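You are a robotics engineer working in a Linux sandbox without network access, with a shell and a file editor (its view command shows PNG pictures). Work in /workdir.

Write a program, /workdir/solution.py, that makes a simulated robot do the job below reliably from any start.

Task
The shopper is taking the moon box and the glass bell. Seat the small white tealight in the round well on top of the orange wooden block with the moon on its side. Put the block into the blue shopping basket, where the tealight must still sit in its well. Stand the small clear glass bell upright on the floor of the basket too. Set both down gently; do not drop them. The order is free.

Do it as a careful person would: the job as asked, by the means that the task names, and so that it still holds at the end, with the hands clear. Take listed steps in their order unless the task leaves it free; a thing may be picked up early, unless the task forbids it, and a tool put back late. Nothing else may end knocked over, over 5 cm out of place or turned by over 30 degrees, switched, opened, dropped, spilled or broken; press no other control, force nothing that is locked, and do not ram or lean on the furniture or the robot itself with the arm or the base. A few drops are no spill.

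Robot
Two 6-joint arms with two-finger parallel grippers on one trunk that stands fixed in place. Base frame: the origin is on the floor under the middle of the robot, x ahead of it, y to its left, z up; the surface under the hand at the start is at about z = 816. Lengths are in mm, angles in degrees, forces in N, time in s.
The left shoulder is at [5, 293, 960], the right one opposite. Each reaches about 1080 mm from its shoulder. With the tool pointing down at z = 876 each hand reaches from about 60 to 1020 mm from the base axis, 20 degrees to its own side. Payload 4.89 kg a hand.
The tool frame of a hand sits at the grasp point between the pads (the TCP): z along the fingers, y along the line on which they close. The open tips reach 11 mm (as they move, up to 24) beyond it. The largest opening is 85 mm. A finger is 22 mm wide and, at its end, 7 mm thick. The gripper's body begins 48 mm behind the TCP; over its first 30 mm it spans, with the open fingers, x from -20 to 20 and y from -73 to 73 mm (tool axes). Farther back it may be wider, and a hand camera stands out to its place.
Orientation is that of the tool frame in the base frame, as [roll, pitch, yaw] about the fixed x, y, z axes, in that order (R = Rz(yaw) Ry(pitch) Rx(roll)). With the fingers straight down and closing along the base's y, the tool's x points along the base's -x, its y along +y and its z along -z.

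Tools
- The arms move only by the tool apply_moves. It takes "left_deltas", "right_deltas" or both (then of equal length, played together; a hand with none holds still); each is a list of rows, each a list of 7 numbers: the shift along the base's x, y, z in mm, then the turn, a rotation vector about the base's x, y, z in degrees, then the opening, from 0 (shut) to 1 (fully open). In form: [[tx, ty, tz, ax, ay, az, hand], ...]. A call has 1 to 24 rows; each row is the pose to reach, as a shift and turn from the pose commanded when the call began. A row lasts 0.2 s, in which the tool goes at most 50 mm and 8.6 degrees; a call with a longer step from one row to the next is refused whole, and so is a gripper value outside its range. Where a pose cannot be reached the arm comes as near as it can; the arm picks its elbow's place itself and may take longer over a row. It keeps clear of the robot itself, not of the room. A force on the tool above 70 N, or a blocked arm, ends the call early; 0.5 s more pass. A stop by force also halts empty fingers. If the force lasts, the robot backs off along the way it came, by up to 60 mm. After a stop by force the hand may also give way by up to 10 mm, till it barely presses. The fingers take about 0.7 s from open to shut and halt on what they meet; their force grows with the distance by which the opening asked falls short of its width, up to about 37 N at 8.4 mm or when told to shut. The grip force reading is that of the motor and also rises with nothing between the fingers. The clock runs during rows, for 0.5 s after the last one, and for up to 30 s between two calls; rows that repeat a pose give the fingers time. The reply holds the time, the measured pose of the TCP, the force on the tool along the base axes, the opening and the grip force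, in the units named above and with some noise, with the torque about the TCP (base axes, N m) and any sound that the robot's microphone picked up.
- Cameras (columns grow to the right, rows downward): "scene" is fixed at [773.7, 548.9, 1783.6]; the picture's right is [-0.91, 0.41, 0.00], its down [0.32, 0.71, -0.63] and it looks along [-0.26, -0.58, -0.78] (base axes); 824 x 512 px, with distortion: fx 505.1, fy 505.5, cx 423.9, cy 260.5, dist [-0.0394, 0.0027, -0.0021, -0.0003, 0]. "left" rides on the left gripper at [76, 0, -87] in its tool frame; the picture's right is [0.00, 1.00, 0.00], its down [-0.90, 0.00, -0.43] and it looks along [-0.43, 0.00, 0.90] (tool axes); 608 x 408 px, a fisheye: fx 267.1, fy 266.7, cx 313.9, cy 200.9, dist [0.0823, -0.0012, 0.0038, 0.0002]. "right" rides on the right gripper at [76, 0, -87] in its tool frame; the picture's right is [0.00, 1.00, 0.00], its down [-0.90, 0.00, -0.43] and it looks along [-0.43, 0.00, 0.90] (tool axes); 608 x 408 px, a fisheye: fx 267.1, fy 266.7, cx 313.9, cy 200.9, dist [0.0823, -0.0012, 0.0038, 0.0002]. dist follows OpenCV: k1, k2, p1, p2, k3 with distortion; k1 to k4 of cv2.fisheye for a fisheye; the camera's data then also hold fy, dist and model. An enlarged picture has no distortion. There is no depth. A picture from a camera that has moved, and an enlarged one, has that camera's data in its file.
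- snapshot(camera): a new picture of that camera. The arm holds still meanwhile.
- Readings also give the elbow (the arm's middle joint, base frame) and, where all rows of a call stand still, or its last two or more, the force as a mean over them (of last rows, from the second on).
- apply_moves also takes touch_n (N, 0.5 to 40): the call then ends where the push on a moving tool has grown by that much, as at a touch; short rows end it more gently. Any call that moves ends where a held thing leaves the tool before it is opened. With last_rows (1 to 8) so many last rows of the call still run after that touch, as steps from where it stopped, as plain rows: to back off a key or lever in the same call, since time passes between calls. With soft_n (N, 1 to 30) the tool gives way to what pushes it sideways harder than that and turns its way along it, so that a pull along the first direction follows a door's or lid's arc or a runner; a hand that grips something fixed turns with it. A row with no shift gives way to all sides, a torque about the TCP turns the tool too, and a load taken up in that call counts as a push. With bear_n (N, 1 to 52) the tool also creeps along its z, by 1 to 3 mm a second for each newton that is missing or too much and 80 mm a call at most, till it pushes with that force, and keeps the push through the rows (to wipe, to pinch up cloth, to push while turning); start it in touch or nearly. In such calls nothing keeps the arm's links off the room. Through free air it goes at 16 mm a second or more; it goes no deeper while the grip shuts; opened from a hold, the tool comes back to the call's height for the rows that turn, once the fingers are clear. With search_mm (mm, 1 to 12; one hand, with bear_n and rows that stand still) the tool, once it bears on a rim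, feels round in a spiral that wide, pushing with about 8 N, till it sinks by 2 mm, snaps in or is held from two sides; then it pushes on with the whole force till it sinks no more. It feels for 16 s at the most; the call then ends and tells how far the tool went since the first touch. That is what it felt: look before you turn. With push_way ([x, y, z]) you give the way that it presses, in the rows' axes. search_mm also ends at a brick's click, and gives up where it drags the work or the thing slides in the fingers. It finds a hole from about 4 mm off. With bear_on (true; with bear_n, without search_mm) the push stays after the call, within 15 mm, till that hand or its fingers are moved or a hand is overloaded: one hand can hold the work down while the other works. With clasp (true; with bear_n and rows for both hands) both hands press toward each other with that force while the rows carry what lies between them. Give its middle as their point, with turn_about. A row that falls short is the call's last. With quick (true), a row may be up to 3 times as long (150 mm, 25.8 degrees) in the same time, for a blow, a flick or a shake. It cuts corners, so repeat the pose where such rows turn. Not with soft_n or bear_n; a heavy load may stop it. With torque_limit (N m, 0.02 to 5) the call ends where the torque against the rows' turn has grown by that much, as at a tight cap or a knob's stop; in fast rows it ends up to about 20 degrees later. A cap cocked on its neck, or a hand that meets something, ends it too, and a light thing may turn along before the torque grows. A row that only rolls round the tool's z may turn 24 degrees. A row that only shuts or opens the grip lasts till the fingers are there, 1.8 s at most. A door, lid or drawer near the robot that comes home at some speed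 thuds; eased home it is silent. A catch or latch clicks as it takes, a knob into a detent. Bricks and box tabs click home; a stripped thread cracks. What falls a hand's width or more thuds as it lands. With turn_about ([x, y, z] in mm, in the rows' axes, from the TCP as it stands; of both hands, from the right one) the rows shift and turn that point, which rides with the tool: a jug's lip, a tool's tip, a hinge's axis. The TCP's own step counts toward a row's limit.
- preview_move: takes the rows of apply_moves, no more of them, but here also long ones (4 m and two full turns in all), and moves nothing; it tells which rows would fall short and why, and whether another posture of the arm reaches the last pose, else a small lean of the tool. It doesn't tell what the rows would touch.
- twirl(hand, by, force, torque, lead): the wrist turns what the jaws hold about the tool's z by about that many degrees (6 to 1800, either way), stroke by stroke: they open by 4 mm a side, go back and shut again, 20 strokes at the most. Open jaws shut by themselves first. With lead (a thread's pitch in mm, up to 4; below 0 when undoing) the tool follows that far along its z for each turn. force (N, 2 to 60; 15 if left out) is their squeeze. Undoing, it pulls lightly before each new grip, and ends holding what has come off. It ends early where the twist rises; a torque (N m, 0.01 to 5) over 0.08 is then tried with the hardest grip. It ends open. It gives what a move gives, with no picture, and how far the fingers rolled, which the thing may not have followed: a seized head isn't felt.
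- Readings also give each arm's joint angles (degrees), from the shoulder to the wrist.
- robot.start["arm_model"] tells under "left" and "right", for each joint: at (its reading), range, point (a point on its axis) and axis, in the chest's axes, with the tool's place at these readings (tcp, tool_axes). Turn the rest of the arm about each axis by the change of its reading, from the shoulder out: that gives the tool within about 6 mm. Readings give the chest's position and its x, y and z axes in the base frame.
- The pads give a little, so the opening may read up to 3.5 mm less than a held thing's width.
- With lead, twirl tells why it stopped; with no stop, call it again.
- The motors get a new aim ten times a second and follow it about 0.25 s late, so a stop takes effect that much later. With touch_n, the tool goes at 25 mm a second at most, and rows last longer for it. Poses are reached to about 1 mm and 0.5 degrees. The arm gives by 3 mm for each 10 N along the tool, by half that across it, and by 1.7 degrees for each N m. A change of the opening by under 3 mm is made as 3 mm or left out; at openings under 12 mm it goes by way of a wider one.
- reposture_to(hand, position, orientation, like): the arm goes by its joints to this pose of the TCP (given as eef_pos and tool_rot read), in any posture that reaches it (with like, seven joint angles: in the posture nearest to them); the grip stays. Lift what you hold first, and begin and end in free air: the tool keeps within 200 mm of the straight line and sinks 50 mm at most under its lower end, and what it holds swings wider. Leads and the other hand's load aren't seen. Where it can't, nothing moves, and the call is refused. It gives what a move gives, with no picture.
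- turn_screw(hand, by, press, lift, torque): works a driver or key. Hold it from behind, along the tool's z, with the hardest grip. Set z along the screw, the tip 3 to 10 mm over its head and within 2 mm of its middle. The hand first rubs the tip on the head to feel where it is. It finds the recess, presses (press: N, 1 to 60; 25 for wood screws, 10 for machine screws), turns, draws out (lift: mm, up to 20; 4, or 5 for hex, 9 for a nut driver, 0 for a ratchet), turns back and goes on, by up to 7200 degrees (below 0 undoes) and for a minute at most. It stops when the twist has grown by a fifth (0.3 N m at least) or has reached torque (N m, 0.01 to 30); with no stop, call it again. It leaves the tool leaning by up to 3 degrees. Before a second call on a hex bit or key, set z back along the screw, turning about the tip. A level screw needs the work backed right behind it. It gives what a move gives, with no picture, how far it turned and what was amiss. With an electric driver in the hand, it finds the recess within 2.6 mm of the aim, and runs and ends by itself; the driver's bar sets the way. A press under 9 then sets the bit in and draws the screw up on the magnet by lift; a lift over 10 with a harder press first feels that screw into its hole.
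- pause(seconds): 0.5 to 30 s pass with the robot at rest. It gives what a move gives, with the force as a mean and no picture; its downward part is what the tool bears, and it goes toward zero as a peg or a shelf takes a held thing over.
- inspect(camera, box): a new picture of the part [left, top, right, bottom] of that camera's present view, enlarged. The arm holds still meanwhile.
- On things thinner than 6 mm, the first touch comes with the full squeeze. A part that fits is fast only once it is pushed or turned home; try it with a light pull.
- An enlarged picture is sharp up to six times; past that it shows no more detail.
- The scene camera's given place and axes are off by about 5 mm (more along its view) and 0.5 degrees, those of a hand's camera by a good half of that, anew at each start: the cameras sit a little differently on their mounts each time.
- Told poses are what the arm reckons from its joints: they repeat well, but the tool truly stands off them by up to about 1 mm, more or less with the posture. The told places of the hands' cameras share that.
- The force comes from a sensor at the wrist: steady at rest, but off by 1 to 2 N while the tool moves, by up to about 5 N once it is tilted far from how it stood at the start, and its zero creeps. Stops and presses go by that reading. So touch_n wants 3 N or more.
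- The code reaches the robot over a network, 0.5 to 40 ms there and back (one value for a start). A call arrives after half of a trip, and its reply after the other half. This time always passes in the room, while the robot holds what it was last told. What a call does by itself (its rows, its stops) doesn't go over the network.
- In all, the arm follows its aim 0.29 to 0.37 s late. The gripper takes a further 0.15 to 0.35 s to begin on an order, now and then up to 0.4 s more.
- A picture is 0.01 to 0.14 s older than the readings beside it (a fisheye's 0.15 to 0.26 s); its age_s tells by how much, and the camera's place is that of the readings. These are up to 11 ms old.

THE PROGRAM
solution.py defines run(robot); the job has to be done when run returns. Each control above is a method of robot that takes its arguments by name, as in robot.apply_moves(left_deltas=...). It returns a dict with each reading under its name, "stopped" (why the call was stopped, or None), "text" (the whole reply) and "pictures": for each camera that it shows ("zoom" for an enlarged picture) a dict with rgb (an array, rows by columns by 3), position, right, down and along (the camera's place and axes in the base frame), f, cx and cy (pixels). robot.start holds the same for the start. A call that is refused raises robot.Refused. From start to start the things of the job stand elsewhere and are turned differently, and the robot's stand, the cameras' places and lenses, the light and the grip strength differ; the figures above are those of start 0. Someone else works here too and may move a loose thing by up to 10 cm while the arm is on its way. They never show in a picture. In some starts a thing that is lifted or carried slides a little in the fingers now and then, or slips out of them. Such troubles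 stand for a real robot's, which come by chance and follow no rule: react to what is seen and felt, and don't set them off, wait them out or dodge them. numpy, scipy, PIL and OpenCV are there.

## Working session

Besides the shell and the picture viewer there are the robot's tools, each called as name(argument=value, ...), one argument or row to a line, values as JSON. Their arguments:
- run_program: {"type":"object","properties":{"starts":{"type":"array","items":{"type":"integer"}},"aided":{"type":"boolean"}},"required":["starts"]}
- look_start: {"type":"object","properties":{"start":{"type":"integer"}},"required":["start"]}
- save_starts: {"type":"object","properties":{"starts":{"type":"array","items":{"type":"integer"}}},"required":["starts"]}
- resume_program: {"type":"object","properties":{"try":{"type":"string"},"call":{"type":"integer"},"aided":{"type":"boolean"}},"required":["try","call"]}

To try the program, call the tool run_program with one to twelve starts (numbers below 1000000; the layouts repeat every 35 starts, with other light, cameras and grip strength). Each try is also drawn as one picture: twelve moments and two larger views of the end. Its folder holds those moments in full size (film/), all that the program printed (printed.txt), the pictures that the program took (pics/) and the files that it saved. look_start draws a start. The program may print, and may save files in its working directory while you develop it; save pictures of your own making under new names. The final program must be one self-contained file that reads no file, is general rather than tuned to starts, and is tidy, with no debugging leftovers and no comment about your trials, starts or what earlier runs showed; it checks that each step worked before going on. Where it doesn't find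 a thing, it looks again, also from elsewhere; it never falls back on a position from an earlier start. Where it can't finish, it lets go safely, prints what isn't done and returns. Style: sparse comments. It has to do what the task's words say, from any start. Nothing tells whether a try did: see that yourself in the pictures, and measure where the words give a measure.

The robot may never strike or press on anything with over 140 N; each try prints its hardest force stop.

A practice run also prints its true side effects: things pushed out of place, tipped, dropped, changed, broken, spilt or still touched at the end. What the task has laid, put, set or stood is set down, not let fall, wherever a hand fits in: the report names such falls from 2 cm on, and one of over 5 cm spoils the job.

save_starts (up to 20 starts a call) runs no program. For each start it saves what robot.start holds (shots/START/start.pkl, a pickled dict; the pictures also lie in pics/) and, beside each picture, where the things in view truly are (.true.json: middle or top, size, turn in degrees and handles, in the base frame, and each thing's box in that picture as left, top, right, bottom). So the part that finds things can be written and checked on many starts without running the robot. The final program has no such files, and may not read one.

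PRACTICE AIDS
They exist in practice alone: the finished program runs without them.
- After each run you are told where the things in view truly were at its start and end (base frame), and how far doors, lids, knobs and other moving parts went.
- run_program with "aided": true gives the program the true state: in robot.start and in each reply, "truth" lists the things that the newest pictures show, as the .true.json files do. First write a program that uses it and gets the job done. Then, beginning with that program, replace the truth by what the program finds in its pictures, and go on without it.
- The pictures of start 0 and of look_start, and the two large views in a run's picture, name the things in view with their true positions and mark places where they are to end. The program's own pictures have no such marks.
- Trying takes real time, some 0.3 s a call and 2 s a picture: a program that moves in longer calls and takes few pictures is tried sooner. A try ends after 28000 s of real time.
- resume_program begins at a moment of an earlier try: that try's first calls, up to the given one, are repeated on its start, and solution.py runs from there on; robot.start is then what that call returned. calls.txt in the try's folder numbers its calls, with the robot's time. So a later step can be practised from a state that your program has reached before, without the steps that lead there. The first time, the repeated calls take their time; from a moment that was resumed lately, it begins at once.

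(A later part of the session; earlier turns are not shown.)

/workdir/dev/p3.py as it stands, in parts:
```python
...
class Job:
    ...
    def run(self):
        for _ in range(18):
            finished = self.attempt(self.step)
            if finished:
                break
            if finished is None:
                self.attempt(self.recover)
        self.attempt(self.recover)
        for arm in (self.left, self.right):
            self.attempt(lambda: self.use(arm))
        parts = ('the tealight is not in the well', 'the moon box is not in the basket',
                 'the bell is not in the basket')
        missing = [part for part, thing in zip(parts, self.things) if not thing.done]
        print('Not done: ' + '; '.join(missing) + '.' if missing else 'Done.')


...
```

run_program(
  starts=[291030,758265,754598,703627,105952,696871,706579,489962,91846,288566,88428,673423],
)

```text
start 291030: the program ran to its end; ended at 223 s after 108 calls; force stops 0; side effects: none; picture: runs/016_start291030/film.png
truly, at the start (base frame, mm): tealight middle [899.0, 436.0, 824.0], turned 68.0 degrees; moon box candle well top [712.0, 190.0, 864.0], turned 101.0 degrees; moon box middle [712.0, 190.0, 855.0], turned 106.0 degrees; shopping basket middle [736.0, -269.0, 931.0], turned 139.0 degrees; glass bell middle [429.0, 118.0, 852.0], turned -126.0 degrees; basket top [736.0, -269.0, 820.0], turned 139.0 degrees; shopping basket right handle middle [614.0, -163.0, 1050.0], turned to 90.0 degrees (shut 90.0, open -12.0)
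truly, at the end (base frame, mm): tealight middle [781.0, -330.0, 876.0], turned 98.0 degrees; moon box middle [782.0, -332.0, 859.0], turned 138.0 degrees; shopping basket middle [736.0, -269.0, 931.0], turned 139.0 degrees; glass bell middle [670.0, -234.0, 856.0], turned -177.0 degrees; basket top [736.0, -269.0, 820.0], turned 139.0 degrees
truly, parts that move: shopping basket right handle turns from 90 (shut) to -12 (open) degrees: 90 at the start, 90 to 90 on the way, 90 at the end; shopping basket left handle turns from 90 (shut) to -12 (open) degrees: 90 at the start, 90 to 90 on the way, 90 at the end; cash box catch turns from 0 (shut) to 90 (open) degrees: 0 at the start, 0 to 0 on the way, 0 at the end; cash box lid turns from 0 (shut) to 100 (open) degrees: -0 at the start, -0 to -0 on the way, -0 at the end; cloth drawer slides from 0 (shut) to 340 (open) mm: 0 at the start, 0 to 0 on the way, 0 at the end; ink pad lid turns from 0 (shut) to 180 (open) degrees: 180 at the start, 180 to 180 on the way, 180 at the end; kitchen scale tare button slides from 0 (shut) to 2 (open) mm: -0 at the start, -0 to -0 on the way, -0 at the end; spray bottle trigger turns from 0 (shut) to 20 (open) degrees: -0 at the start, -0 to -0 on the way, -0 at the end
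Done.

start 758265: the program ran to its end; ended at 698 s after 397 calls; force stops 0; side effects: none; picture: runs/016_start758265/film.png
truly, at the start (base frame, mm): tealight middle [655.0, 39.0, 824.0], turned 144.0 degrees; moon box candle well top [561.0, 153.0, 864.0], turned 164.0 degrees; moon box middle [561.0, 153.0, 855.0], turned 169.0 degrees; shopping basket middle [677.0, -302.0, 931.0], turned -53.0 degrees; glass bell middle [426.0, -105.0, 852.0], turned -108.0 degrees; basket top [677.0, -302.0, 820.0], turned -53.0 degrees; shopping basket left handle middle [580.0, -172.0, 1050.0], turned to 90.0 degrees (shut 90.0, open -12.0)
truly, at the end (base frame, mm): tealight middle [663.0, -42.0, 824.0], turned 132.0 degrees; moon box candle well top [561.0, 153.0, 864.0], turned 164.0 degrees; moon box middle [561.0, 153.0, 855.0], turned 169.0 degrees; shopping basket middle [677.0, -302.0, 931.0], turned -53.0 degrees; glass bell middle [426.0, -105.0, 852.0], turned -108.0 degrees; basket top [677.0, -302.0, 820.0], turned -53.0 degrees; shopping basket left handle middle [580.0, -172.0, 1050.0], turned to 90.0 degrees (shut 90.0, open -12.0)
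truly, parts that move: shopping basket left handle turns from 90 (shut) to -12 (open) degrees: 90 at the start, 90 to 90 on the way, 90 at the end; shopping basket right handle turns from 90 (shut) to -12 (open) degrees: 90 at the start, 90 to 90 on the way, 90 at the end; cash box catch turns from 0 (shut) to 90 (open) degrees: 0 at the start, 0 to 0 on the way, 0 at the end; cash box lid turns from 0 (shut) to 100 (open) degrees: -0 at the start, -0 to -0 on the way, -0 at the end; cloth drawer slides from 0 (shut) to 340 (open) mm: 0 at the start, 0 to 0 on the way, 0 at the end; spray bottle trigger turns from 0 (shut) to 20 (open) degrees: -0 at the start, -0 to -0 on the way, -0 at the end
Trouble: the tealight is no longer where it was.
Trouble: the fingers did not come down beside the tealight.
Trouble: the fingers did not come down beside the tealight.
Trouble: the fingers did not come down beside the tealight.
Trouble: the fingers did not come down beside the tealight.
Trouble: the fingers did not come down beside the tealight.
Trouble: the fingers did not come down beside the tealight.
Trouble: the fingers did not come down beside the tealight.
Trouble: the fingers did not come down beside the tealight.
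Trouble: the fingers did not come down beside the tealight.
Trouble: the fingers did not come down beside the tealight.
Trouble: the fingers did not come down beside the tealight.
Trouble: the fingers did not come down beside the tealight.
Trouble: the fingers did not come down beside the tealight.
Trouble: the fingers did not come down beside the tealight.
Trouble: the fingers did not come down beside the tealight.
Trouble: the fingers did not come down beside the tealight.
Not done: the tealight is not in the well; the moon box is not in the basket; the bell is not in the basket.

start 754598: the program ran to its end; ended at 270 s after 131 calls; force stops 0; side effects: none; picture: runs/016_start754598/film.png
truly, at the start (base frame, mm): tealight middle [876.0, 138.0, 824.0], turned 48.0 degrees; moon box candle well top [666.0, 192.0, 864.0], turned -62.0 degrees; moon box middle [666.0, 192.0, 855.0], turned -57.0 degrees; shopping basket middle [725.0, -375.0, 931.0], turned 125.0 degrees; glass bell middle [380.0, -164.0, 852.0], turned 36.0 degrees; basket top [725.0, -375.0, 820.0], turned 125.0 degrees; shopping basket right handle middle [631.0, -243.0, 1050.0], turned to 90.0 degrees (shut 90.0, open -12.0)
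truly, at the end (base frame, mm): tealight middle [755.0, -449.0, 876.0], turned 58.0 degrees; moon box candle well top [756.0, -448.0, 868.0], turned -60.0 degrees; moon box middle [756.0, -448.0, 859.0], turned -55.0 degrees; shopping basket middle [725.0, -375.0, 931.0], turned 125.0 degrees; glass bell middle [670.0, -326.0, 856.0], turned -7.0 degrees; basket top [725.0, -375.0, 820.0], turned 125.0 degrees; shopping basket right handle middle [631.0, -243.0, 1050.0], turned to 90.0 degrees (shut 90.0, open -12.0)
truly, parts that move: shopping basket right handle turns from 90 (shut) to -12 (open) degrees: 90 at the start, 90 to 90 on the way, 90 at the end; shopping basket left handle turns from 90 (shut) to -12 (open) degrees: 90 at the start, 90 to 90 on the way, 90 at the end; cash box catch turns from 0 (shut) to 90 (open) degrees: 0 at the start, 0 to 0 on the way, 0 at the end; cash box lid turns from 0 (shut) to 100 (open) degrees: -0 at the start, -0 to -0 on the way, -0 at the end; cloth drawer slides from 0 (shut) to 340 (open) mm: 0 at the start, 0 to 0 on the way, 0 at the end; ink pad lid turns from 0 (shut) to 180 (open) degrees: 180 at the start, 180 to 180 on the way, 180 at the end; spray bottle trigger turns from 0 (shut) to 20 (open) degrees: -0 at the start, -0 to -0 on the way, -0 at the end
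Done.

start 703627: the program ran to its end; ended at 293 s after 140 calls; force stops 0; side effects: none; picture: runs/016_start703627/film.png
truly, at the start (base frame, mm): tealight middle [946.0, 409.0, 824.0], turned 171.0 degrees; moon box candle well top [791.0, 243.0, 864.0], turned -33.0 degrees; moon box middle [791.0, 243.0, 855.0], turned -28.0 degrees; shopping basket middle [743.0, -270.0, 931.0], turned -58.0 degrees; glass bell middle [530.0, -74.0, 852.0], turned 50.0 degrees; basket top [743.0, -270.0, 820.0], turned -58.0 degrees; shopping basket left handle middle [659.0, -131.0, 1050.0], turned to 90.0 degrees (shut 90.0, open -12.0)
truly, at the end (base frame, mm): tealight middle [771.0, -344.0, 876.0], turned 133.0 degrees; moon box middle [771.0, -344.0, 859.0], turned -59.0 degrees; shopping basket middle [743.0, -270.0, 931.0], turned -58.0 degrees; glass bell middle [707.0, -207.0, 856.0], turned -138.0 degrees; basket top [743.0, -270.0, 820.0], turned -58.0 degrees
truly, parts that move: shopping basket left handle turns from 90 (shut) to -12 (open) degrees: 90 at the start, 90 to 90 on the way, 90 at the end; shopping basket right handle turns from 90 (shut) to -12 (open) degrees: 90 at the start, 90 to 90 on the way, 90 at the end; cash box catch turns from 0 (shut) to 90 (open) degrees: 0 at the start, 0 to 0 on the way, 0 at the end; cash box lid turns from 0 (shut) to 100 (open) degrees: -0 at the start, -0 to -0 on the way, -0 at the end; cloth drawer slides from 0 (shut) to 340 (open) mm: 0 at the start, 0 to 0 on the way, 0 at the end; ink pad lid turns from 0 (shut) to 180 (open) degrees: 180 at the start, 180 to 180 on the way, 180 at the end; kitchen scale tare button slides from 0 (shut) to 2 (open) mm: -0 at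 the start, -0 to -0 on the way, -0 at the end; spray bottle trigger turns from 0 (shut) to 20 (open) degrees: -0 at the start, -0 to -0 on the way, -0 at the end
Done.

start 105952: the program ran to its end; ended at 217 s after 109 calls; force stops 0; side effects: none; picture: runs/016_start105952/film.png
truly, at the start (base frame, mm): tealight middle [798.0, 217.0, 824.0], turned 73.0 degrees; moon box candle well top [576.0, 109.0, 864.0], turned 144.0 degrees; moon box middle [576.0, 109.0, 855.0], turned 149.0 degrees; shopping basket middle [753.0, -337.0, 931.0], turned -40.0 degrees; glass bell middle [763.0, 35.0, 852.0], turned 112.0 degrees; basket top [753.0, -337.0, 820.0], turned -40.0 degrees; shopping basket left handle middle [630.0, -233.0, 1050.0], turned to 90.0 degrees (shut 90.0, open -12.0)
truly, at the end (base frame, mm): tealight middle [808.0, -399.0, 876.0], turned 56.0 degrees; moon box candle well top [809.0, -399.0, 868.0], turned 136.0 degrees; moon box middle [809.0, -399.0, 859.0], turned 141.0 degrees; shopping basket middle [753.0, -337.0, 931.0], turned -40.0 degrees; glass bell middle [703.0, -293.0, 856.0], turned 107.0 degrees; basket top [753.0, -337.0, 820.0], turned -40.0 degrees; shopping basket left handle middle [630.0, -233.0, 1050.0], turned to 90.0 degrees (shut 90.0, open -12.0)
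truly, parts that move: shopping basket left handle turns from 90 (shut) to -12 (open) degrees: 90 at the start, 90 to 90 on the way, 90 at the end; shopping basket right handle turns from 90 (shut) to -12 (open) degrees: 90 at the start, 90 to 90 on the way, 90 at the end; cash box catch turns from 0 (shut) to 90 (open) degrees: 0 at the start, 0 to 0 on the way, 0 at the end; cash box lid turns from 0 (shut) to 100 (open) degrees: -0 at the start, -0 to -0 on the way, -0 at the end; cloth drawer slides from 0 (shut) to 340 (open) mm: 0 at the start, 0 to 0 on the way, 0 at the end; ink pad lid turns from 0 (shut) to 180 (open) degrees: 180 at the start, 180 to 180 on the way, 180 at the end; spray bottle trigger turns from 0 (shut) to 20 (open) degrees: -0 at the start, -0 to -0 on the way, -0 at the end
Done.

start 696871: the program ran to its end; ended at 218 s after 107 calls; force stops 0; side effects: none; picture: runs/016_start696871/film.png
truly, at the start (base frame, mm): tealight middle [772.0, 383.0, 824.0], turned 81.0 degrees; moon box candle well top [639.0, 246.0, 864.0], turned -118.0 degrees; moon box middle [639.0, 246.0, 855.0], turned -113.0 degrees; shopping basket middle [723.0, -298.0, 931.0], turned -45.0 degrees; glass bell middle [419.0, -69.0, 852.0], turned -153.0 degrees; basket top [723.0, -298.0, 820.0], turned -45.0 degrees; shopping basket left handle middle [609.0, -183.0, 1050.0], turned to 90.0 degrees (shut 90.0, open -12.0)
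truly, at the end (base frame, mm): tealight middle [767.0, -361.0, 876.0], turned 45.0 degrees; moon box candle well top [766.0, -362.0, 868.0], turned -140.0 degrees; moon box middle [766.0, -362.0, 859.0], turned -135.0 degrees; shopping basket middle [723.0, -298.0, 931.0], turned -45.0 degrees; glass bell middle [660.0, -255.0, 856.0], turned 162.0 degrees; basket top [723.0, -298.0, 820.0], turned -45.0 degrees; shopping basket left handle middle [609.0, -183.0, 1050.0], turned to 90.0 degrees (shut 90.0, open -12.0)
truly, parts that move: shopping basket left handle turns from 90 (shut) to -12 (open) degrees: 90 at the start, 90 to 90 on the way, 90 at the end; shopping basket right handle turns from 90 (shut) to -12 (open) degrees: 90 at the start, 90 to 90 on the way, 90 at the end; cash box catch turns from 0 (shut) to 90 (open) degrees: 0 at the start, 0 to 0 on the way, 0 at the end; cash box lid turns from 0 (shut) to 100 (open) degrees: -0 at the start, -0 to -0 on the way, -0 at the end; cloth drawer slides from 0 (shut) to 340 (open) mm: 0 at the start, 0 to 0 on the way, 0 at the end; ink pad lid turns from 0 (shut) to 180 (open) degrees: 180 at the start, 180 to 180 on the way, 180 at the end; spray bottle trigger turns from 0 (shut) to 20 (open) degrees: -0 at the start, -0 to -0 on the way, -0 at the end
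Done.

start 706579: the program ran to its end; ended at 216 s after 110 calls; force stops 0; side effects: none; picture: runs/016_start706579/film.png
truly, at the start (base frame, mm): tealight middle [813.0, 242.0, 824.0], turned 88.0 degrees; moon box candle well top [685.0, 73.0, 864.0], turned -88.0 degrees; moon box middle [685.0, 73.0, 855.0], turned -83.0 degrees; shopping basket middle [758.0, -263.0, 931.0], turned -45.0 degrees; glass bell middle [552.0, 136.0, 852.0], turned -19.0 degrees; basket top [758.0, -263.0, 820.0], turned -45.0 degrees; shopping basket left handle middle [644.0, -148.0, 1050.0], turned to 90.0 degrees (shut 90.0, open -12.0)
truly, at the end (base frame, mm): tealight middle [802.0, -330.0, 876.0], turned 110.0 degrees; moon box candle well top [802.0, -330.0, 868.0], turned -50.0 degrees; moon box middle [802.0, -330.0, 859.0], turned -45.0 degrees; shopping basket middle [758.0, -263.0, 931.0], turned -45.0 degrees; glass bell middle [696.0, -225.0, 856.0], turned -72.0 degrees
truly, parts that move: shopping basket left handle turns from 90 (shut) to -12 (open) degrees: 90 at the start, 90 to 90 on the way, 90 at the end; shopping basket right handle turns from 90 (shut) to -12 (open) degrees: 90 at the start, 90 to 90 on the way, 90 at the end; cash box catch turns from 0 (shut) to 90 (open) degrees: 0 at the start, 0 to 0 on the way, 0 at the end; cash box lid turns from 0 (shut) to 100 (open) degrees: -0 at the start, -0 to -0 on the way, -0 at the end; cloth drawer slides from 0 (shut) to 340 (open) mm: 0 at the start, 0 to 0 on the way, 0 at the end; ink pad lid turns from 0 (shut) to 180 (open) degrees: 180 at the start, 180 to 180 on the way, 180 at the end; spray bottle trigger turns from 0 (shut) to 20 (open) degrees: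 -0 at the start, -0 to -0 on the way, -0 at the end
Done.

start 489962: the program ran to its end; ended at 216 s after 104 calls; force stops 0; side effects: none; picture: runs/016_start489962/film.png
truly, at the start (base frame, mm): tealight middle [509.0, 183.0, 824.0], turned -40.0 degrees; moon box candle well top [559.0, -52.0, 864.0], turned 142.0 degrees; moon box middle [559.0, -52.0, 855.0], turned 147.0 degrees; shopping basket middle [837.0, -184.0, 931.0], turned 90.0 degrees; glass bell middle [431.0, -131.0, 852.0], turned -146.0 degrees; basket top [837.0, -184.0, 820.0], turned 90.0 degrees; cash box catch middle [569.0, 108.0, 854.0], turned to 0.0 degrees (shut 0.0, open 90.0)
truly, at the end (base frame, mm): tealight middle [834.0, -258.0, 876.0], turned -8.0 degrees; moon box candle well top [834.0, -259.0, 868.0], turned 175.0 degrees; moon box middle [834.0, -259.0, 859.0], turned 180.0 degrees; shopping basket middle [837.0, -184.0, 931.0], turned 90.0 degrees; glass bell middle [835.0, -109.0, 856.0], turned -136.0 degrees; crow figurine middle [420.0, 370.0, 861.0], turned -90.0 degrees
truly, parts that move: cash box catch turns from 0 (shut) to 90 (open) degrees: 0 at the start, 0 to 0 on the way, 0 at the end; shopping basket left handle turns from 90 (shut) to -12 (open) degrees: 90 at the start, 90 to 90 on the way, 90 at the end; shopping basket right handle turns from 90 (shut) to -12 (open) degrees: 90 at the start, 90 to 90 on the way, 90 at the end; spray bottle trigger turns from 0 (shut) to 20 (open) degrees: -0 at the start, -0 to -0 on the way, -0 at the end; cash box lid turns from 0 (shut) to 100 (open) degrees: -0 at the start, -0 to -0 on the way, -0 at the end; cloth drawer slides from 0 (shut) to 340 (open) mm: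 0 at the start, 0 to 0 on the way, 0 at the end; ink pad lid turns from 0 (shut) to 180 (open) degrees: 180 at the start, 180 to 180 on the way, 180 at the end
Done.

start 91846: the program ran to its end; ended at 221 s after 110 calls; force stops 0; side effects: none; picture: runs/016_start91846/film.png
truly, at the start (base frame, mm): tealight middle [734.0, 164.0, 824.0], turned -107.0 degrees; moon box candle well top [640.0, 89.0, 864.0], turned 139.0 degrees; moon box middle [640.0, 89.0, 855.0], turned 144.0 degrees; shopping basket middle [687.0, -334.0, 931.0], turned -45.0 degrees; glass bell middle [518.0, 42.0, 852.0], turned 31.0 degrees; basket top [687.0, -334.0, 820.0], turned -45.0 degrees; shopping basket left handle middle [574.0, -218.0, 1050.0], turned to 90.0 degrees (shut 90.0, open -12.0)
truly, at the end (base frame, mm): tealight middle [732.0, -398.0, 876.0], turned -126.0 degrees; moon box candle well top [732.0, -398.0, 868.0], turned 130.0 degrees; moon box middle [732.0, -398.0, 859.0], turned 135.0 degrees; shopping basket middle [687.0, -334.0, 931.0], turned -45.0 degrees; glass bell middle [626.0, -294.0, 856.0], turned -17.0 degrees; shopping basket left handle middle [574.0, -218.0, 1050.0], turned to 90.0 degrees (shut 90.0, open -12.0)
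truly, parts that move: shopping basket left handle turns from 90 (shut) to -12 (open) degrees: 90 at the start, 90 to 90 on the way, 90 at the end; shopping basket right handle turns from 90 (shut) to -12 (open) degrees: 90 at the start, 90 to 90 on the way, 90 at the end; cash box catch turns from 0 (shut) to 90 (open) degrees: 0 at the start, 0 to 0 on the way, 0 at the end; cash box lid turns from 0 (shut) to 100 (open) degrees: -0 at the start, -0 to -0 on the way, -0 at the end; cloth drawer slides from 0 (shut) to 340 (open) mm: 0 at the start, 0 to 0 on the way, 0 at the end; ink pad lid turns from 0 (shut) to 180 (open) degrees: 180 at the start, 180 to 180 on the way, 180 at the end; spray bottle trigger turns from 0 (shut) to 20 (open) degrees: -0 at the start, -0 to -0 on the way, -0 at the end
Done.

start 288566: the program ran to its end; ended at 289 s after 143 calls; force stops 0; side effects: none; picture: runs/016_start288566/film.png
truly, at the start (base frame, mm): tealight middle [839.0, 417.0, 824.0], turned -32.0 degrees; moon box candle well top [807.0, 229.0, 864.0], turned 173.0 degrees; moon box middle [807.0, 229.0, 855.0], turned 178.0 degrees; shopping basket middle [769.0, -310.0, 931.0], turned 150.0 degrees; glass bell middle [610.0, 105.0, 852.0], turned -178.0 degrees; basket top [769.0, -310.0, 820.0], turned 150.0 degrees; shopping basket right handle middle [628.0, -231.0, 1050.0], turned to 90.0 degrees (shut 90.0, open -12.0)
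truly, at the end (base frame, mm): tealight middle [827.0, -357.0, 876.0], turned -73.0 degrees; moon box candle well top [827.0, -357.0, 868.0], turned 145.0 degrees; moon box middle [827.0, -357.0, 859.0], turned 150.0 degrees; shopping basket middle [769.0, -310.0, 931.0], turned 150.0 degrees; glass bell middle [697.0, -284.0, 856.0], turned 151.0 degrees; shopping basket right handle middle [628.0, -231.0, 1050.0], turned to 90.0 degrees (shut 90.0, open -12.0)
truly, parts that move: shopping basket right handle turns from 90 (shut) to -12 (open) degrees: 90 at the start, 90 to 90 on the way, 90 at the end; shopping basket left handle turns from 90 (shut) to -12 (open) degrees: 90 at the start, 90 to 90 on the way, 90 at the end; cash box catch turns from 0 (shut) to 90 (open) degrees: 0 at the start, 0 to 0 on the way, 0 at the end; cash box lid turns from 0 (shut) to 100 (open) degrees: -0 at the start, -0 to -0 on the way, -0 at the end; cloth drawer slides from 0 (shut) to 340 (open) mm: 0 at the start, 0 to 0 on the way, 0 at the end; ink pad lid turns from 0 (shut) to 180 (open) degrees: 180 at the start, 180 to 180 on the way, 180 at the end; spray bottle trigger turns from 0 (shut) to 20 (open) degrees: -0 at the start, -0 to -0 on the way, -0 at the end
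Trouble: the tealight is no longer where it was.
Done.

start 88428: the program ran to its end; ended at 225 s after 110 calls; force stops 0; side effects: none; picture: runs/016_start88428/film.png
truly, at the start (base frame, mm): tealight middle [952.0, 429.0, 824.0], turned 125.0 degrees; moon box candle well top [740.0, 164.0, 864.0], turned -173.0 degrees; moon box middle [740.0, 164.0, 855.0], turned -168.0 degrees; shopping basket middle [752.0, -301.0, 931.0], turned 147.0 degrees; glass bell middle [552.0, 36.0, 852.0], turned 122.0 degrees; basket top [752.0, -301.0, 820.0], turned 147.0 degrees; shopping basket right handle middle [615.0, -214.0, 1050.0], turned to 90.0 degrees (shut 90.0, open -12.0)
truly, at the end (base frame, mm): tealight middle [815.0, -347.0, 876.0], turned 167.0 degrees; moon box candle well top [815.0, -346.0, 868.0], turned -128.0 degrees; moon box middle [815.0, -346.0, 859.0], turned -123.0 degrees; shopping basket middle [752.0, -301.0, 931.0], turned 147.0 degrees; glass bell middle [682.0, -277.0, 856.0], turned 88.0 degrees; shopping basket right handle middle [615.0, -214.0, 1050.0], turned to 90.0 degrees (shut 90.0, open -12.0)
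truly, parts that move: shopping basket right handle turns from 90 (shut) to -12 (open) degrees: 90 at the start, 90 to 90 on the way, 90 at the end; shopping basket left handle turns from 90 (shut) to -12 (open) degrees: 90 at the start, 90 to 90 on the way, 90 at the end; cash box catch turns from 0 (shut) to 90 (open) degrees: 0 at the start, 0 to 0 on the way, 0 at the end; cash box lid turns from 0 (shut) to 100 (open) degrees: -0 at the start, -0 to -0 on the way, -0 at the end; cloth drawer slides from 0 (shut) to 340 (open) mm: 0 at the start, 0 to 0 on the way, 0 at the end; ink pad lid turns from 0 (shut) to 180 (open) degrees: 180 at the start, 180 to 180 on the way, 180 at the end; kitchen scale tare button slides from 0 (shut) to 2 (open) mm: -0 at the start, -0 to -0 on the way, -0 at the end; spray bottle trigger turns from 0 (shut) to 20 (open) degrees: -0 at the start, -0 to -0 on the way, -0 at the end
Done.

start 673423: the program ran to its end; ended at 263 s after 130 calls; force stops 0; side effects: none; picture: runs/016_start673423/film.png
truly, at the start (base frame, mm): tealight middle [919.0, 256.0, 824.0], turned 145.0 degrees; moon box candle well top [593.0, 175.0, 864.0], turned -140.0 degrees; moon box middle [593.0, 175.0, 855.0], turned -135.0 degrees; shopping basket middle [687.0, -351.0, 931.0], turned -58.0 degrees; glass bell middle [450.0, -37.0, 852.0], turned -152.0 degrees; basket top [687.0, -351.0, 820.0], turned -58.0 degrees; shopping basket left handle middle [601.0, -214.0, 1050.0], turned to 90.0 degrees (shut 90.0, open -12.0)
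truly, at the end (base frame, mm): tealight middle [715.0, -426.0, 876.0], turned 127.0 degrees; moon box candle well top [715.0, -427.0, 868.0], turned -152.0 degrees; moon box middle [715.0, -427.0, 859.0], turned -147.0 degrees; shopping basket middle [687.0, -351.0, 931.0], turned -58.0 degrees; glass bell middle [634.0, -299.0, 856.0], turned 150.0 degrees; basket top [687.0, -351.0, 820.0], turned -58.0 degrees; shopping basket left handle middle [601.0, -214.0, 1050.0], turned to 90.0 degrees (shut 90.0, open -12.0)
truly, parts that move: shopping basket left handle turns from 90 (shut) to -12 (open) degrees: 90 at the start, 90 to 90 on the way, 90 at the end; shopping basket right handle turns from 90 (shut) to -12 (open) degrees: 90 at the start, 90 to 90 on the way, 90 at the end; cash box catch turns from 0 (shut) to 90 (open) degrees: 0 at the start, 0 to 0 on the way, 0 at the end; cash box lid turns from 0 (shut) to 100 (open) degrees: -0 at the start, -0 to -0 on the way, -0 at the end; cloth drawer slides from 0 (shut) to 340 (open) mm: 0 at the start, 0 to 0 on the way, 0 at the end; ink pad lid turns from 0 (shut) to 180 (open) degrees: 180 at the start, 180 to 180 on the way, 180 at the end; kitchen scale tare button slides from 0 (shut) to 2 (open) mm: -0 at the start, -0 to -0 on the way, -0 at the end; spray bottle trigger turns from 0 (shut) to 20 (open) degrees: -0 at the start, -0 to -0 on the way, -0 at the end
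Done.
```

View /workdir/runs/016_start758265/film.png

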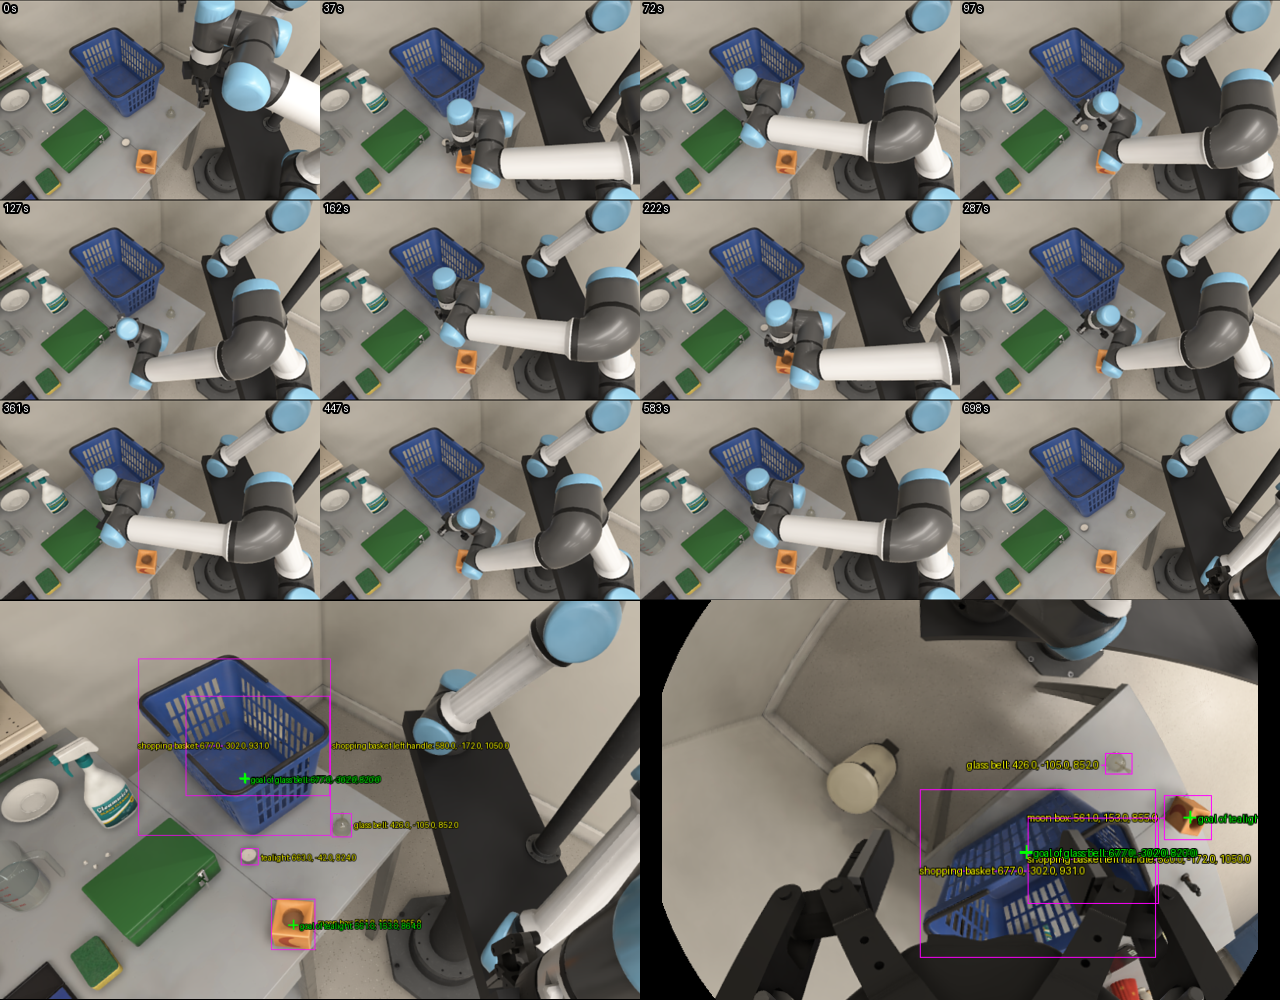

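```bash
cd /workdir/runs/016_start758265; ls; ls pics | wc -l; sed -n 28,80p calls.txt | cut -c1-260
```

```text
calls.txt
film
film.png
pics
printed.txt
solution.py
282
28 64.9 s snapshot
29 67.2 s apply_moves
30 67.2 s snapshot
31 72.4 s apply_moves
32 72.4 s snapshot
33 76.0 s apply_moves
34 76.0 s snapshot
35 78.8 s apply_moves
36 78.9 s snapshot
37 83.7 s apply_moves
38 83.8 s snapshot
39 85.9 s apply_moves
40 91.5 s apply_moves
41 92.3 s apply_moves
42 92.3 s snapshot
43 93.4 s apply_moves
44 95.6 s apply_moves
45 97.2 s apply_moves
46 98.6 s apply_moves
47 101.0 s apply_moves
48 101.0 s snapshot
49 105.0 s apply_moves
50 105.0 s snapshot
51 107.2 s apply_moves
52 107.2 s snapshot
53 112.0 s apply_moves
54 112.0 s snapshot
55 115.3 s apply_moves
56 115.3 s snapshot
57 118.2 s apply_moves
58 118.2 s snapshot
59 122.5 s apply_moves
60 122.5 s snapshot
61 124.2 s apply_moves
62 127.5 s apply_moves
63 127.5 s snapshot
64 128.5 s apply_moves
65 129.3 s apply_moves
66 130.1 s apply_moves
67 132.3 s apply_moves
68 133.9 s apply_moves
69 135.3 s apply_moves
70 137.7 s apply_moves
71 137.8 s snapshot
72 141.7 s apply_moves
73 141.7 s snapshot
74 144.2 s apply_moves
75 144.3 s snapshot
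76 149.0 s apply_moves
77 149.1 s snapshot
78 152.2 s apply_moves
79 152.2 s snapshot
80 155.1 s apply_moves
```

```bash
cd /workdir/dev && sed 's/for _ in range(18):/for _ in range(5):/' p3.py > /tmp/p3s.py && cat p1.py p2.py /tmp/p3s.py shim.py > ../solution.py
```

```text
(no output)
```

run_program(
  starts=[758265],
  aided=true,
)

```text
start 758265: the program ran to its end; ended at 206 s after 107 calls; force stops 0; side effects: none; picture: runs/017_start758265/film.png
truly, at the start (base frame, mm): tealight middle [655.0, 39.0, 824.0], turned 144.0 degrees; moon box candle well top [561.0, 153.0, 864.0], turned 164.0 degrees; moon box middle [561.0, 153.0, 855.0], turned 169.0 degrees; shopping basket middle [677.0, -302.0, 931.0], turned -53.0 degrees; glass bell middle [426.0, -105.0, 852.0], turned -108.0 degrees; basket top [677.0, -302.0, 820.0], turned -53.0 degrees; shopping basket left handle middle [580.0, -172.0, 1050.0], turned to 90.0 degrees (shut 90.0, open -12.0)
truly, at the end (base frame, mm): tealight middle [716.0, -371.0, 876.0], turned 125.0 degrees; moon box candle well top [715.0, -373.0, 868.0], turned 122.0 degrees; moon box middle [715.0, -373.0, 859.0], turned 127.0 degrees; shopping basket middle [677.0, -302.0, 931.0], turned -53.0 degrees; glass bell middle [626.0, -254.0, 856.0], turned -155.0 degrees; basket top [677.0, -302.0, 820.0], turned -53.0 degrees; shopping basket left handle middle [580.0, -172.0, 1050.0], turned to 90.0 degrees (shut 90.0, open -12.0)
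truly, parts that move: shopping basket left handle turns from 90 (shut) to -12 (open) degrees: 90 at the start, 90 to 90 on the way, 90 at the end; shopping basket right handle turns from 90 (shut) to -12 (open) degrees: 90 at the start, 90 to 90 on the way, 90 at the end; cash box catch turns from 0 (shut) to 90 (open) degrees: 0 at the start, 0 to 0 on the way, 0 at the end; cash box lid turns from 0 (shut) to 100 (open) degrees: -0 at the start, -0 to -0 on the way, -0 at the end; cloth drawer slides from 0 (shut) to 340 (open) mm: 0 at the start, 0 to 0 on the way, 0 at the end; spray bottle trigger turns from 0 (shut) to 20 (open) degrees: -0 at the start, -0 to -0 on the way, -0 at the end
Done.
```

```bash
cd /workdir; cp dev/final_1.py solution.py; grep "feel\|PRINT\|plan_grip\|STOP\|truth\|still" runs/017_start758265/out.txt | cut -c1-170
```

```text
  42.2 plan_grip left moon box 0 -> Pose[560.3, 153.4, 876.0] -101 0 
  42.2 plan_grip right moon box 4 -> Pose[560.3, 153.4, 876.0] -11 0 
  48.8 plan_grip left tealight 4 -> Pose[655.2, 38.9, 840.4] -37 0 
  48.8 plan_grip left tealight 4 -> Pose[655.2, 38.9, 840.4] -37 0 
  52.7 still_there left tealight 0.28 -> Fit[655.1, 38.2, 0.0, 816.0] 0.98/1.00 
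  56.5 feel left Pose[655.2, 38.9, 826.4] -37 0 3.00 -> True Pose[654.8, 38.7, 835.9] -37 0
  58.9 still_there left tealight 0.28 -> Fit[655.2, 38.1, 0.0, 816.0] 0.85/1.00 
  58.9   truth tealight [655.0, 38.0, 824.0] 144.0 tilt 0 [655.1, 38.5, 850.4] [330.1, -449.8, 1280.5]
  60.4   truth tealight [655.0, 39.0, 843.0] 144.0 tilt 1 [654.9, 38.5, 869.2] [330.1, -449.9, 1280.5]
  61.6   truth tealight [560.0, 154.0, 988.0] 151.0 tilt 1 [560.6, 153.9, 1014.3] [330.2, -449.6, 1280.6]
  65.0   truth tealight [561.0, 153.0, 939.0] 166.0 tilt 1 [560.9, 153.4, 965.0] [330.2, -449.8, 1280.5]
  67.1 still_there left moon box -> Fit[560.6, 153.3, -11.2, 816.0] 0.59/0.59 
  67.1   truth tealight [560.0, 153.0, 912.0] 166.0 tilt 1 [560.1, 153.3, 937.5] [330.1, -449.8, 1280.6]
  68.2   truth tealight [561.0, 153.0, 912.0] 166.0 tilt 0 [561.0, 153.2, 937.6] [330.0, -449.7, 1280.6]
  69.0   truth tealight [560.0, 153.0, 911.0] 167.0 tilt 1 [560.1, 152.9, 936.8] [330.2, -449.9, 1280.5]
  69.8   truth tealight [560.0, 153.0, 891.0] 166.0 tilt 1 [560.5, 153.0, 916.7] [330.2, -449.8, 1280.5]
  73.7 feel left Pose[560.6, 153.3, 911.2] -14 0 1.50 -> True Pose[560.5, 153.0, 916.7] -15 0
  73.7 still_there left moon box 0.30 -> Fit[560.4, 153.1, -11.2, 816.0] 0.62/0.62 
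  73.7   truth tealight [561.0, 155.0, 872.0] 166.0 tilt 0 [560.5, 153.0, 916.7] [330.2, -449.8, 1280.5]
 102.7 plan_grip right moon box 8 -> Pose[560.1, 152.9, 876.0] -12 0 
 102.7 plan_grip right moon box 8 -> Pose[560.1, 152.9, 876.0] -12 0 
 107.2 still_there right moon box 0.45 -> Fit[560.1, 153.0, -11.5, 816.0] 1.00/1.00 
 110.5 feel right Pose[560.1, 153.0, 876.0] -12 0 5.00 -> False Pose[560.9, 152.6, 875.3] -12 0
 110.5 still_there right moon box 0.45 -> Fit[560.7, 153.2, -11.6, 816.0] 0.38/0.38 
 110.5   truth tealight [560.0, 154.0, 872.0] 166.0 tilt 0 [330.7, 449.5, 1280.4] [560.4, 152.5, 875.6]
 110.5   truth moon box [560.0, 152.0, 855.0] 169.0 tilt 0 [330.7, 449.5, 1280.4] [560.4, 152.5, 875.6]
 112.5   truth tealight [560.0, 155.0, 892.0] 166.0 tilt 0 [330.8, 449.6, 1280.3] [560.3, 153.2, 895.6]
 112.5   truth moon box [560.0, 153.0, 875.0] 169.0 tilt 0 [330.8, 449.6, 1280.3] [560.3, 153.2, 895.6]
 113.7   truth tealight [642.0, -122.0, 1165.0] 144.0 tilt 0 [330.7, 449.6, 1280.3] [641.6, -124.0, 1168.1]
 113.7   truth moon box [642.0, -124.0, 1148.0] 146.0 tilt 0 [330.7, 449.6, 1280.3] [641.6, -124.0, 1168.1]
 121.4   truth tealight [717.0, -371.0, 1136.0] 125.0 tilt 0 [330.8, 449.6, 1280.3] [715.4, -372.6, 1139.2]
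 121.4   truth moon box [715.0, -373.0, 1119.0] 127.0 tilt 0 [330.8, 449.6, 1280.3] [715.4, -372.6, 1139.2]
 124.4   truth moon box [715.0, -373.0, 1118.0] 127.0 tilt 0 None None
 124.4   truth tealight [717.0, -371.0, 1136.0] 125.0 tilt 1 [330.8, 449.5, 1280.3] [715.5, -372.7, 1139.3]
 124.4   truth moon box [715.0, -373.0, 1119.0] 127.0 tilt 1 [330.8, 449.5, 1280.3] [715.5, -372.7, 1139.3]
 126.2   truth tealight [717.0, -372.0, 1017.0] 125.0 tilt 0 [330.7, 449.5, 1280.4] [715.6, -373.3, 1020.2]
 126.2   truth moon box [715.0, -373.0, 1000.0] 127.0 tilt 0 [330.7, 449.5, 1280.4] [715.6, -373.3, 1020.2]
 131.6   truth tealight [716.0, -372.0, 898.0] 125.0 tilt 0 [330.7, 449.5, 1280.4] [715.1, -373.2, 901.0]
 131.6   truth moon box [715.0, -373.0, 880.0] 127.0 tilt 0 [330.7, 449.5, 1280.4] [715.1, -373.2, 901.0]
 137.0   truth tealight [716.0, -372.0, 892.0] 125.0 tilt 1 [330.7, 449.6, 1280.4] [715.0, -372.9, 895.6]
 137.0   truth moon box [715.0, -373.0, 875.0] 127.0 tilt 1 [330.7, 449.6, 1280.4] [715.0, -372.9, 895.6]
 137.8 feel right Pose[715.2, -373.0, 895.6] -53 0 5.00 -> False Pose[715.0, -372.9, 895.6] -53 0
 137.8   truth tealight [716.0, -371.0, 876.0] 125.0 tilt 0 [330.8, 449.5, 1280.3] [715.0, -372.7, 879.8]
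 137.8   truth moon box [715.0, -373.0, 859.0] 127.0 tilt 0 [330.8, 449.5, 1280.3] [715.0, -372.7, 879.8]
 141.2 feel right Pose[715.2, -373.0, 871.6] -53 0 1.50 -> True Pose[715.0, -372.7, 879.8] -53 -0
 155.6 plan_grip right glass bell 8 -> Pose[424.9, -105.8, 881.0] 25 0 
 155.6 plan_grip right glass bell 8 -> Pose[424.9, -105.8, 881.0] 25 0 
 160.5 still_there right glass bell 0.45 -> Fit[424.0, -106.1, 0.0, 816.0] 0.84/1.00 
 165.4 feel right Pose[424.9, -105.8, 881.0] 25 0 5.00 -> False Pose[425.0, -105.8, 881.1] 25 -0
 165.4 still_there right glass bell 0.45 -> Fit[423.9, -105.7, 0.0, 816.0] 0.83/1.00 
 165.4   truth glass bell [426.0, -105.0, 853.0] -108.0 tilt 0 [330.7, 449.6, 1280.4] [425.0, -105.8, 881.2]
 167.3   truth glass bell [426.0, -106.0, 872.0] -108.0 tilt 0 [330.8, 449.6, 1280.3] [424.9, -106.5, 900.7]
 168.4   truth glass bell [626.0, -254.0, 1117.0] -156.0 tilt 0 [330.7, 449.6, 1280.3] [624.8, -253.3, 1145.2]
 175.5   truth glass bell [626.0, -254.0, 1116.0] -155.0 tilt 0 [330.7, 449.6, 1280.3] [624.9, -253.5, 1145.0]
 176.5   truth glass bell [625.0, -254.0, 1117.0] -156.0 tilt 0 [330.7, 449.5, 1280.4] [624.1, -253.3, 1145.6]
 178.2   truth glass bell [626.0, -254.0, 997.0] -155.0 tilt 0 [330.7, 449.6, 1280.3] [624.6, -253.5, 1025.9]
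 183.6   truth glass bell [625.0, -254.0, 877.0] -155.0 tilt 0 [330.7, 449.5, 1280.4] [624.4, -253.3, 905.6]
 189.0   truth glass bell [625.0, -255.0, 873.0] -155.0 tilt 0 [330.7, 449.6, 1280.3] [623.9, -254.5, 901.4]
 189.8 feel right Pose[624.5, -253.5, 901.2] -23 0 5.00 -> False Pose[623.9, -254.5, 901.4] -23 -0
 189.8   truth glass bell [626.0, -254.0, 857.0] -155.0 tilt 0 [330.7, 449.6, 1280.3] [624.7, -253.6, 885.3]
 193.2 feel right Pose[624.5, -253.5, 877.2] -23 0 1.50 -> True Pose[624.7, -253.6, 885.3] -23 0
 193.2   truth glass bell [626.0, -254.0, 856.0] -155.0 tilt 0 [330.7, 449.6, 1280.4] [624.6, -253.6, 885.3]
 206.4 PRINT Done.
```

```bash
cd /workdir/dev && sed 's/for _ in range(18):/for _ in range(4):/' p3.py > /tmp/p3s.py && cat p1.py p2.py /tmp/p3s.py shim.py > ../solution.py
```

```text
(no output)
```

resume_program(
  try="016_start758265",
  call=36,
  aided=true,
)

```text
start 758265: the program ran to its end; ended at 346 s after 146 calls; force stops 0; side effects: none; picture: runs/018_start758265/film.png
truly, at the start (base frame, mm): tealight middle [655.0, 39.0, 824.0], turned 144.0 degrees; moon box candle well top [561.0, 153.0, 864.0], turned 164.0 degrees; moon box middle [561.0, 153.0, 855.0], turned 169.0 degrees; shopping basket middle [677.0, -302.0, 931.0], turned -53.0 degrees; glass bell middle [426.0, -105.0, 852.0], turned -108.0 degrees; basket top [677.0, -302.0, 820.0], turned -53.0 degrees; shopping basket left handle middle [580.0, -172.0, 1050.0], turned to 90.0 degrees (shut 90.0, open -12.0)
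truly, at the end (base frame, mm): tealight middle [710.0, -387.0, 876.0], turned 98.0 degrees; moon box candle well top [709.0, -387.0, 868.0], turned 119.0 degrees; moon box middle [709.0, -387.0, 859.0], turned 124.0 degrees; shopping basket middle [677.0, -302.0, 931.0], turned -53.0 degrees; glass bell middle [426.0, -105.0, 852.0], turned -108.0 degrees; basket top [677.0, -302.0, 820.0], turned -53.0 degrees; shopping basket left handle middle [580.0, -172.0, 1050.0], turned to 90.0 degrees (shut 90.0, open -12.0)
truly, parts that move: shopping basket left handle turns from 90 (shut) to -12 (open) degrees: 90 at the start, 90 to 90 on the way, 90 at the end; shopping basket right handle turns from 90 (shut) to -12 (open) degrees: 90 at the start, 90 to 90 on the way, 90 at the end; cash box catch turns from 0 (shut) to 90 (open) degrees: 0 at the start, 0 to 0 on the way, 0 at the end; cash box lid turns from 0 (shut) to 100 (open) degrees: -0 at the start, -0 to -0 on the way, -0 at the end; cloth drawer slides from 0 (shut) to 340 (open) mm: 0 at the start, 0 to 0 on the way, 0 at the end; spray bottle trigger turns from 0 (shut) to 20 (open) degrees: -0 at the start, -0 to -0 on the way, -0 at the end
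Trouble: the tealight is no longer where it was.
Not done: the bell is not in the basket.
```

```bash
cd /workdir; cp dev/final_1.py solution.py; d=$(ls -d runs/018*); echo $d; grep "feel\|PRINT\|plan_grip\|STOP\|still" $d/out.txt | cut -c1-170 | head -30
```

```text
runs/018_start758265
 120.2 plan_grip left moon box 0 -> Pose[560.3, 153.3, 876.0] -101 0 
 120.2 plan_grip right moon box 4 -> Pose[560.3, 153.3, 876.0] -11 0 
 127.0 plan_grip left tealight 4 -> None 
 127.0 plan_grip left tealight 36 -> Pose[660.7, -33.2, 837.9] -72 -28 
 153.4 plan_grip left tealight 36 -> Pose[657.5, -34.1, 837.9] -57 -28 
 158.6 still_there left tealight 0.28 -> Fit[662.6, -42.6, 0.0, 816.0] 1.00/1.00 
 163.6 feel left Pose[657.5, -34.1, 823.9] -57 -28 3.00 -> True Pose[657.2, -34.1, 838.8] -58 -28
 164.4 still_there left tealight 0.28 -> None 
 164.4 PRINT Trouble: the tealight is no longer where it was.
 174.1 plan_grip left moon box 0 -> Pose[560.3, 153.4, 876.0] 79 0 
 174.1 plan_grip right moon box 4 -> Pose[560.3, 153.4, 876.0] -11 0 
 180.5 plan_grip left tealight 4 -> None 
 180.5 plan_grip left tealight 36 -> Pose[657.4, -34.2, 837.9] -57 -28 
 206.4 plan_grip left tealight 36 -> Pose[657.7, -34.1, 837.9] -57 -28 
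 211.5 still_there left tealight 0.28 -> Fit[662.5, -42.8, 0.0, 816.0] 1.00/1.00 
 215.8 feel left Pose[657.7, -34.1, 823.9] -57 -28 3.00 -> True Pose[658.7, -34.1, 838.8] -57 -28
 217.4 still_there left tealight 0.28 -> Fit[663.0, -45.2, 0.0, 816.0] 0.39/0.93 
 227.6 feel left Pose[695.1, 91.3, 860.2] -47 -28 5.00 -> False Pose[694.9, 91.2, 860.4] -47 -28
 229.0 feel left Pose[695.1, 91.3, 836.2] -47 -28 1.50 -> True Pose[694.9, 91.3, 857.3] -47 -28
 231.6 feel left Pose[695.1, 91.3, 836.2] -47 -28 1.50 -> True Pose[695.5, 91.0, 856.5] -47 -28
 241.0 plan_grip left tealight 4 -> Pose[700.1, 84.0, 840.3] -17 -4 
 246.2 still_there left tealight 0.28 -> Fit[701.5, 83.4, 10.4, 816.0] 0.98/1.00 
 249.9 feel left Pose[700.1, 84.0, 826.3] -17 -4 3.00 -> True Pose[700.5, 84.4, 836.7] -17 -4
 252.3 still_there left tealight 0.28 -> Fit[701.9, 83.4, 10.4, 816.0] 0.95/1.00 
 260.9 still_there left moon box -> Fit[559.4, 153.7, -10.7, 816.0] 0.62/0.62 
 267.4 feel left Pose[558.0, 154.1, 911.8] -14 -4 1.50 -> True Pose[557.3, 154.3, 917.4] -15 -4
 267.4 still_there left moon box 0.30 -> Fit[559.6, 153.8, -10.5, 816.0] 0.61/0.61 
 296.2 plan_grip right moon box 8 -> Pose[559.3, 153.5, 876.0] -11 0 
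 296.2 plan_grip right moon box 8 -> Pose[559.3, 153.5, 876.0] -11 0 
 300.4 still_there right moon box 0.45 -> Fit[559.2, 154.0, -11.0, 816.0] 1.00/1.00 
```

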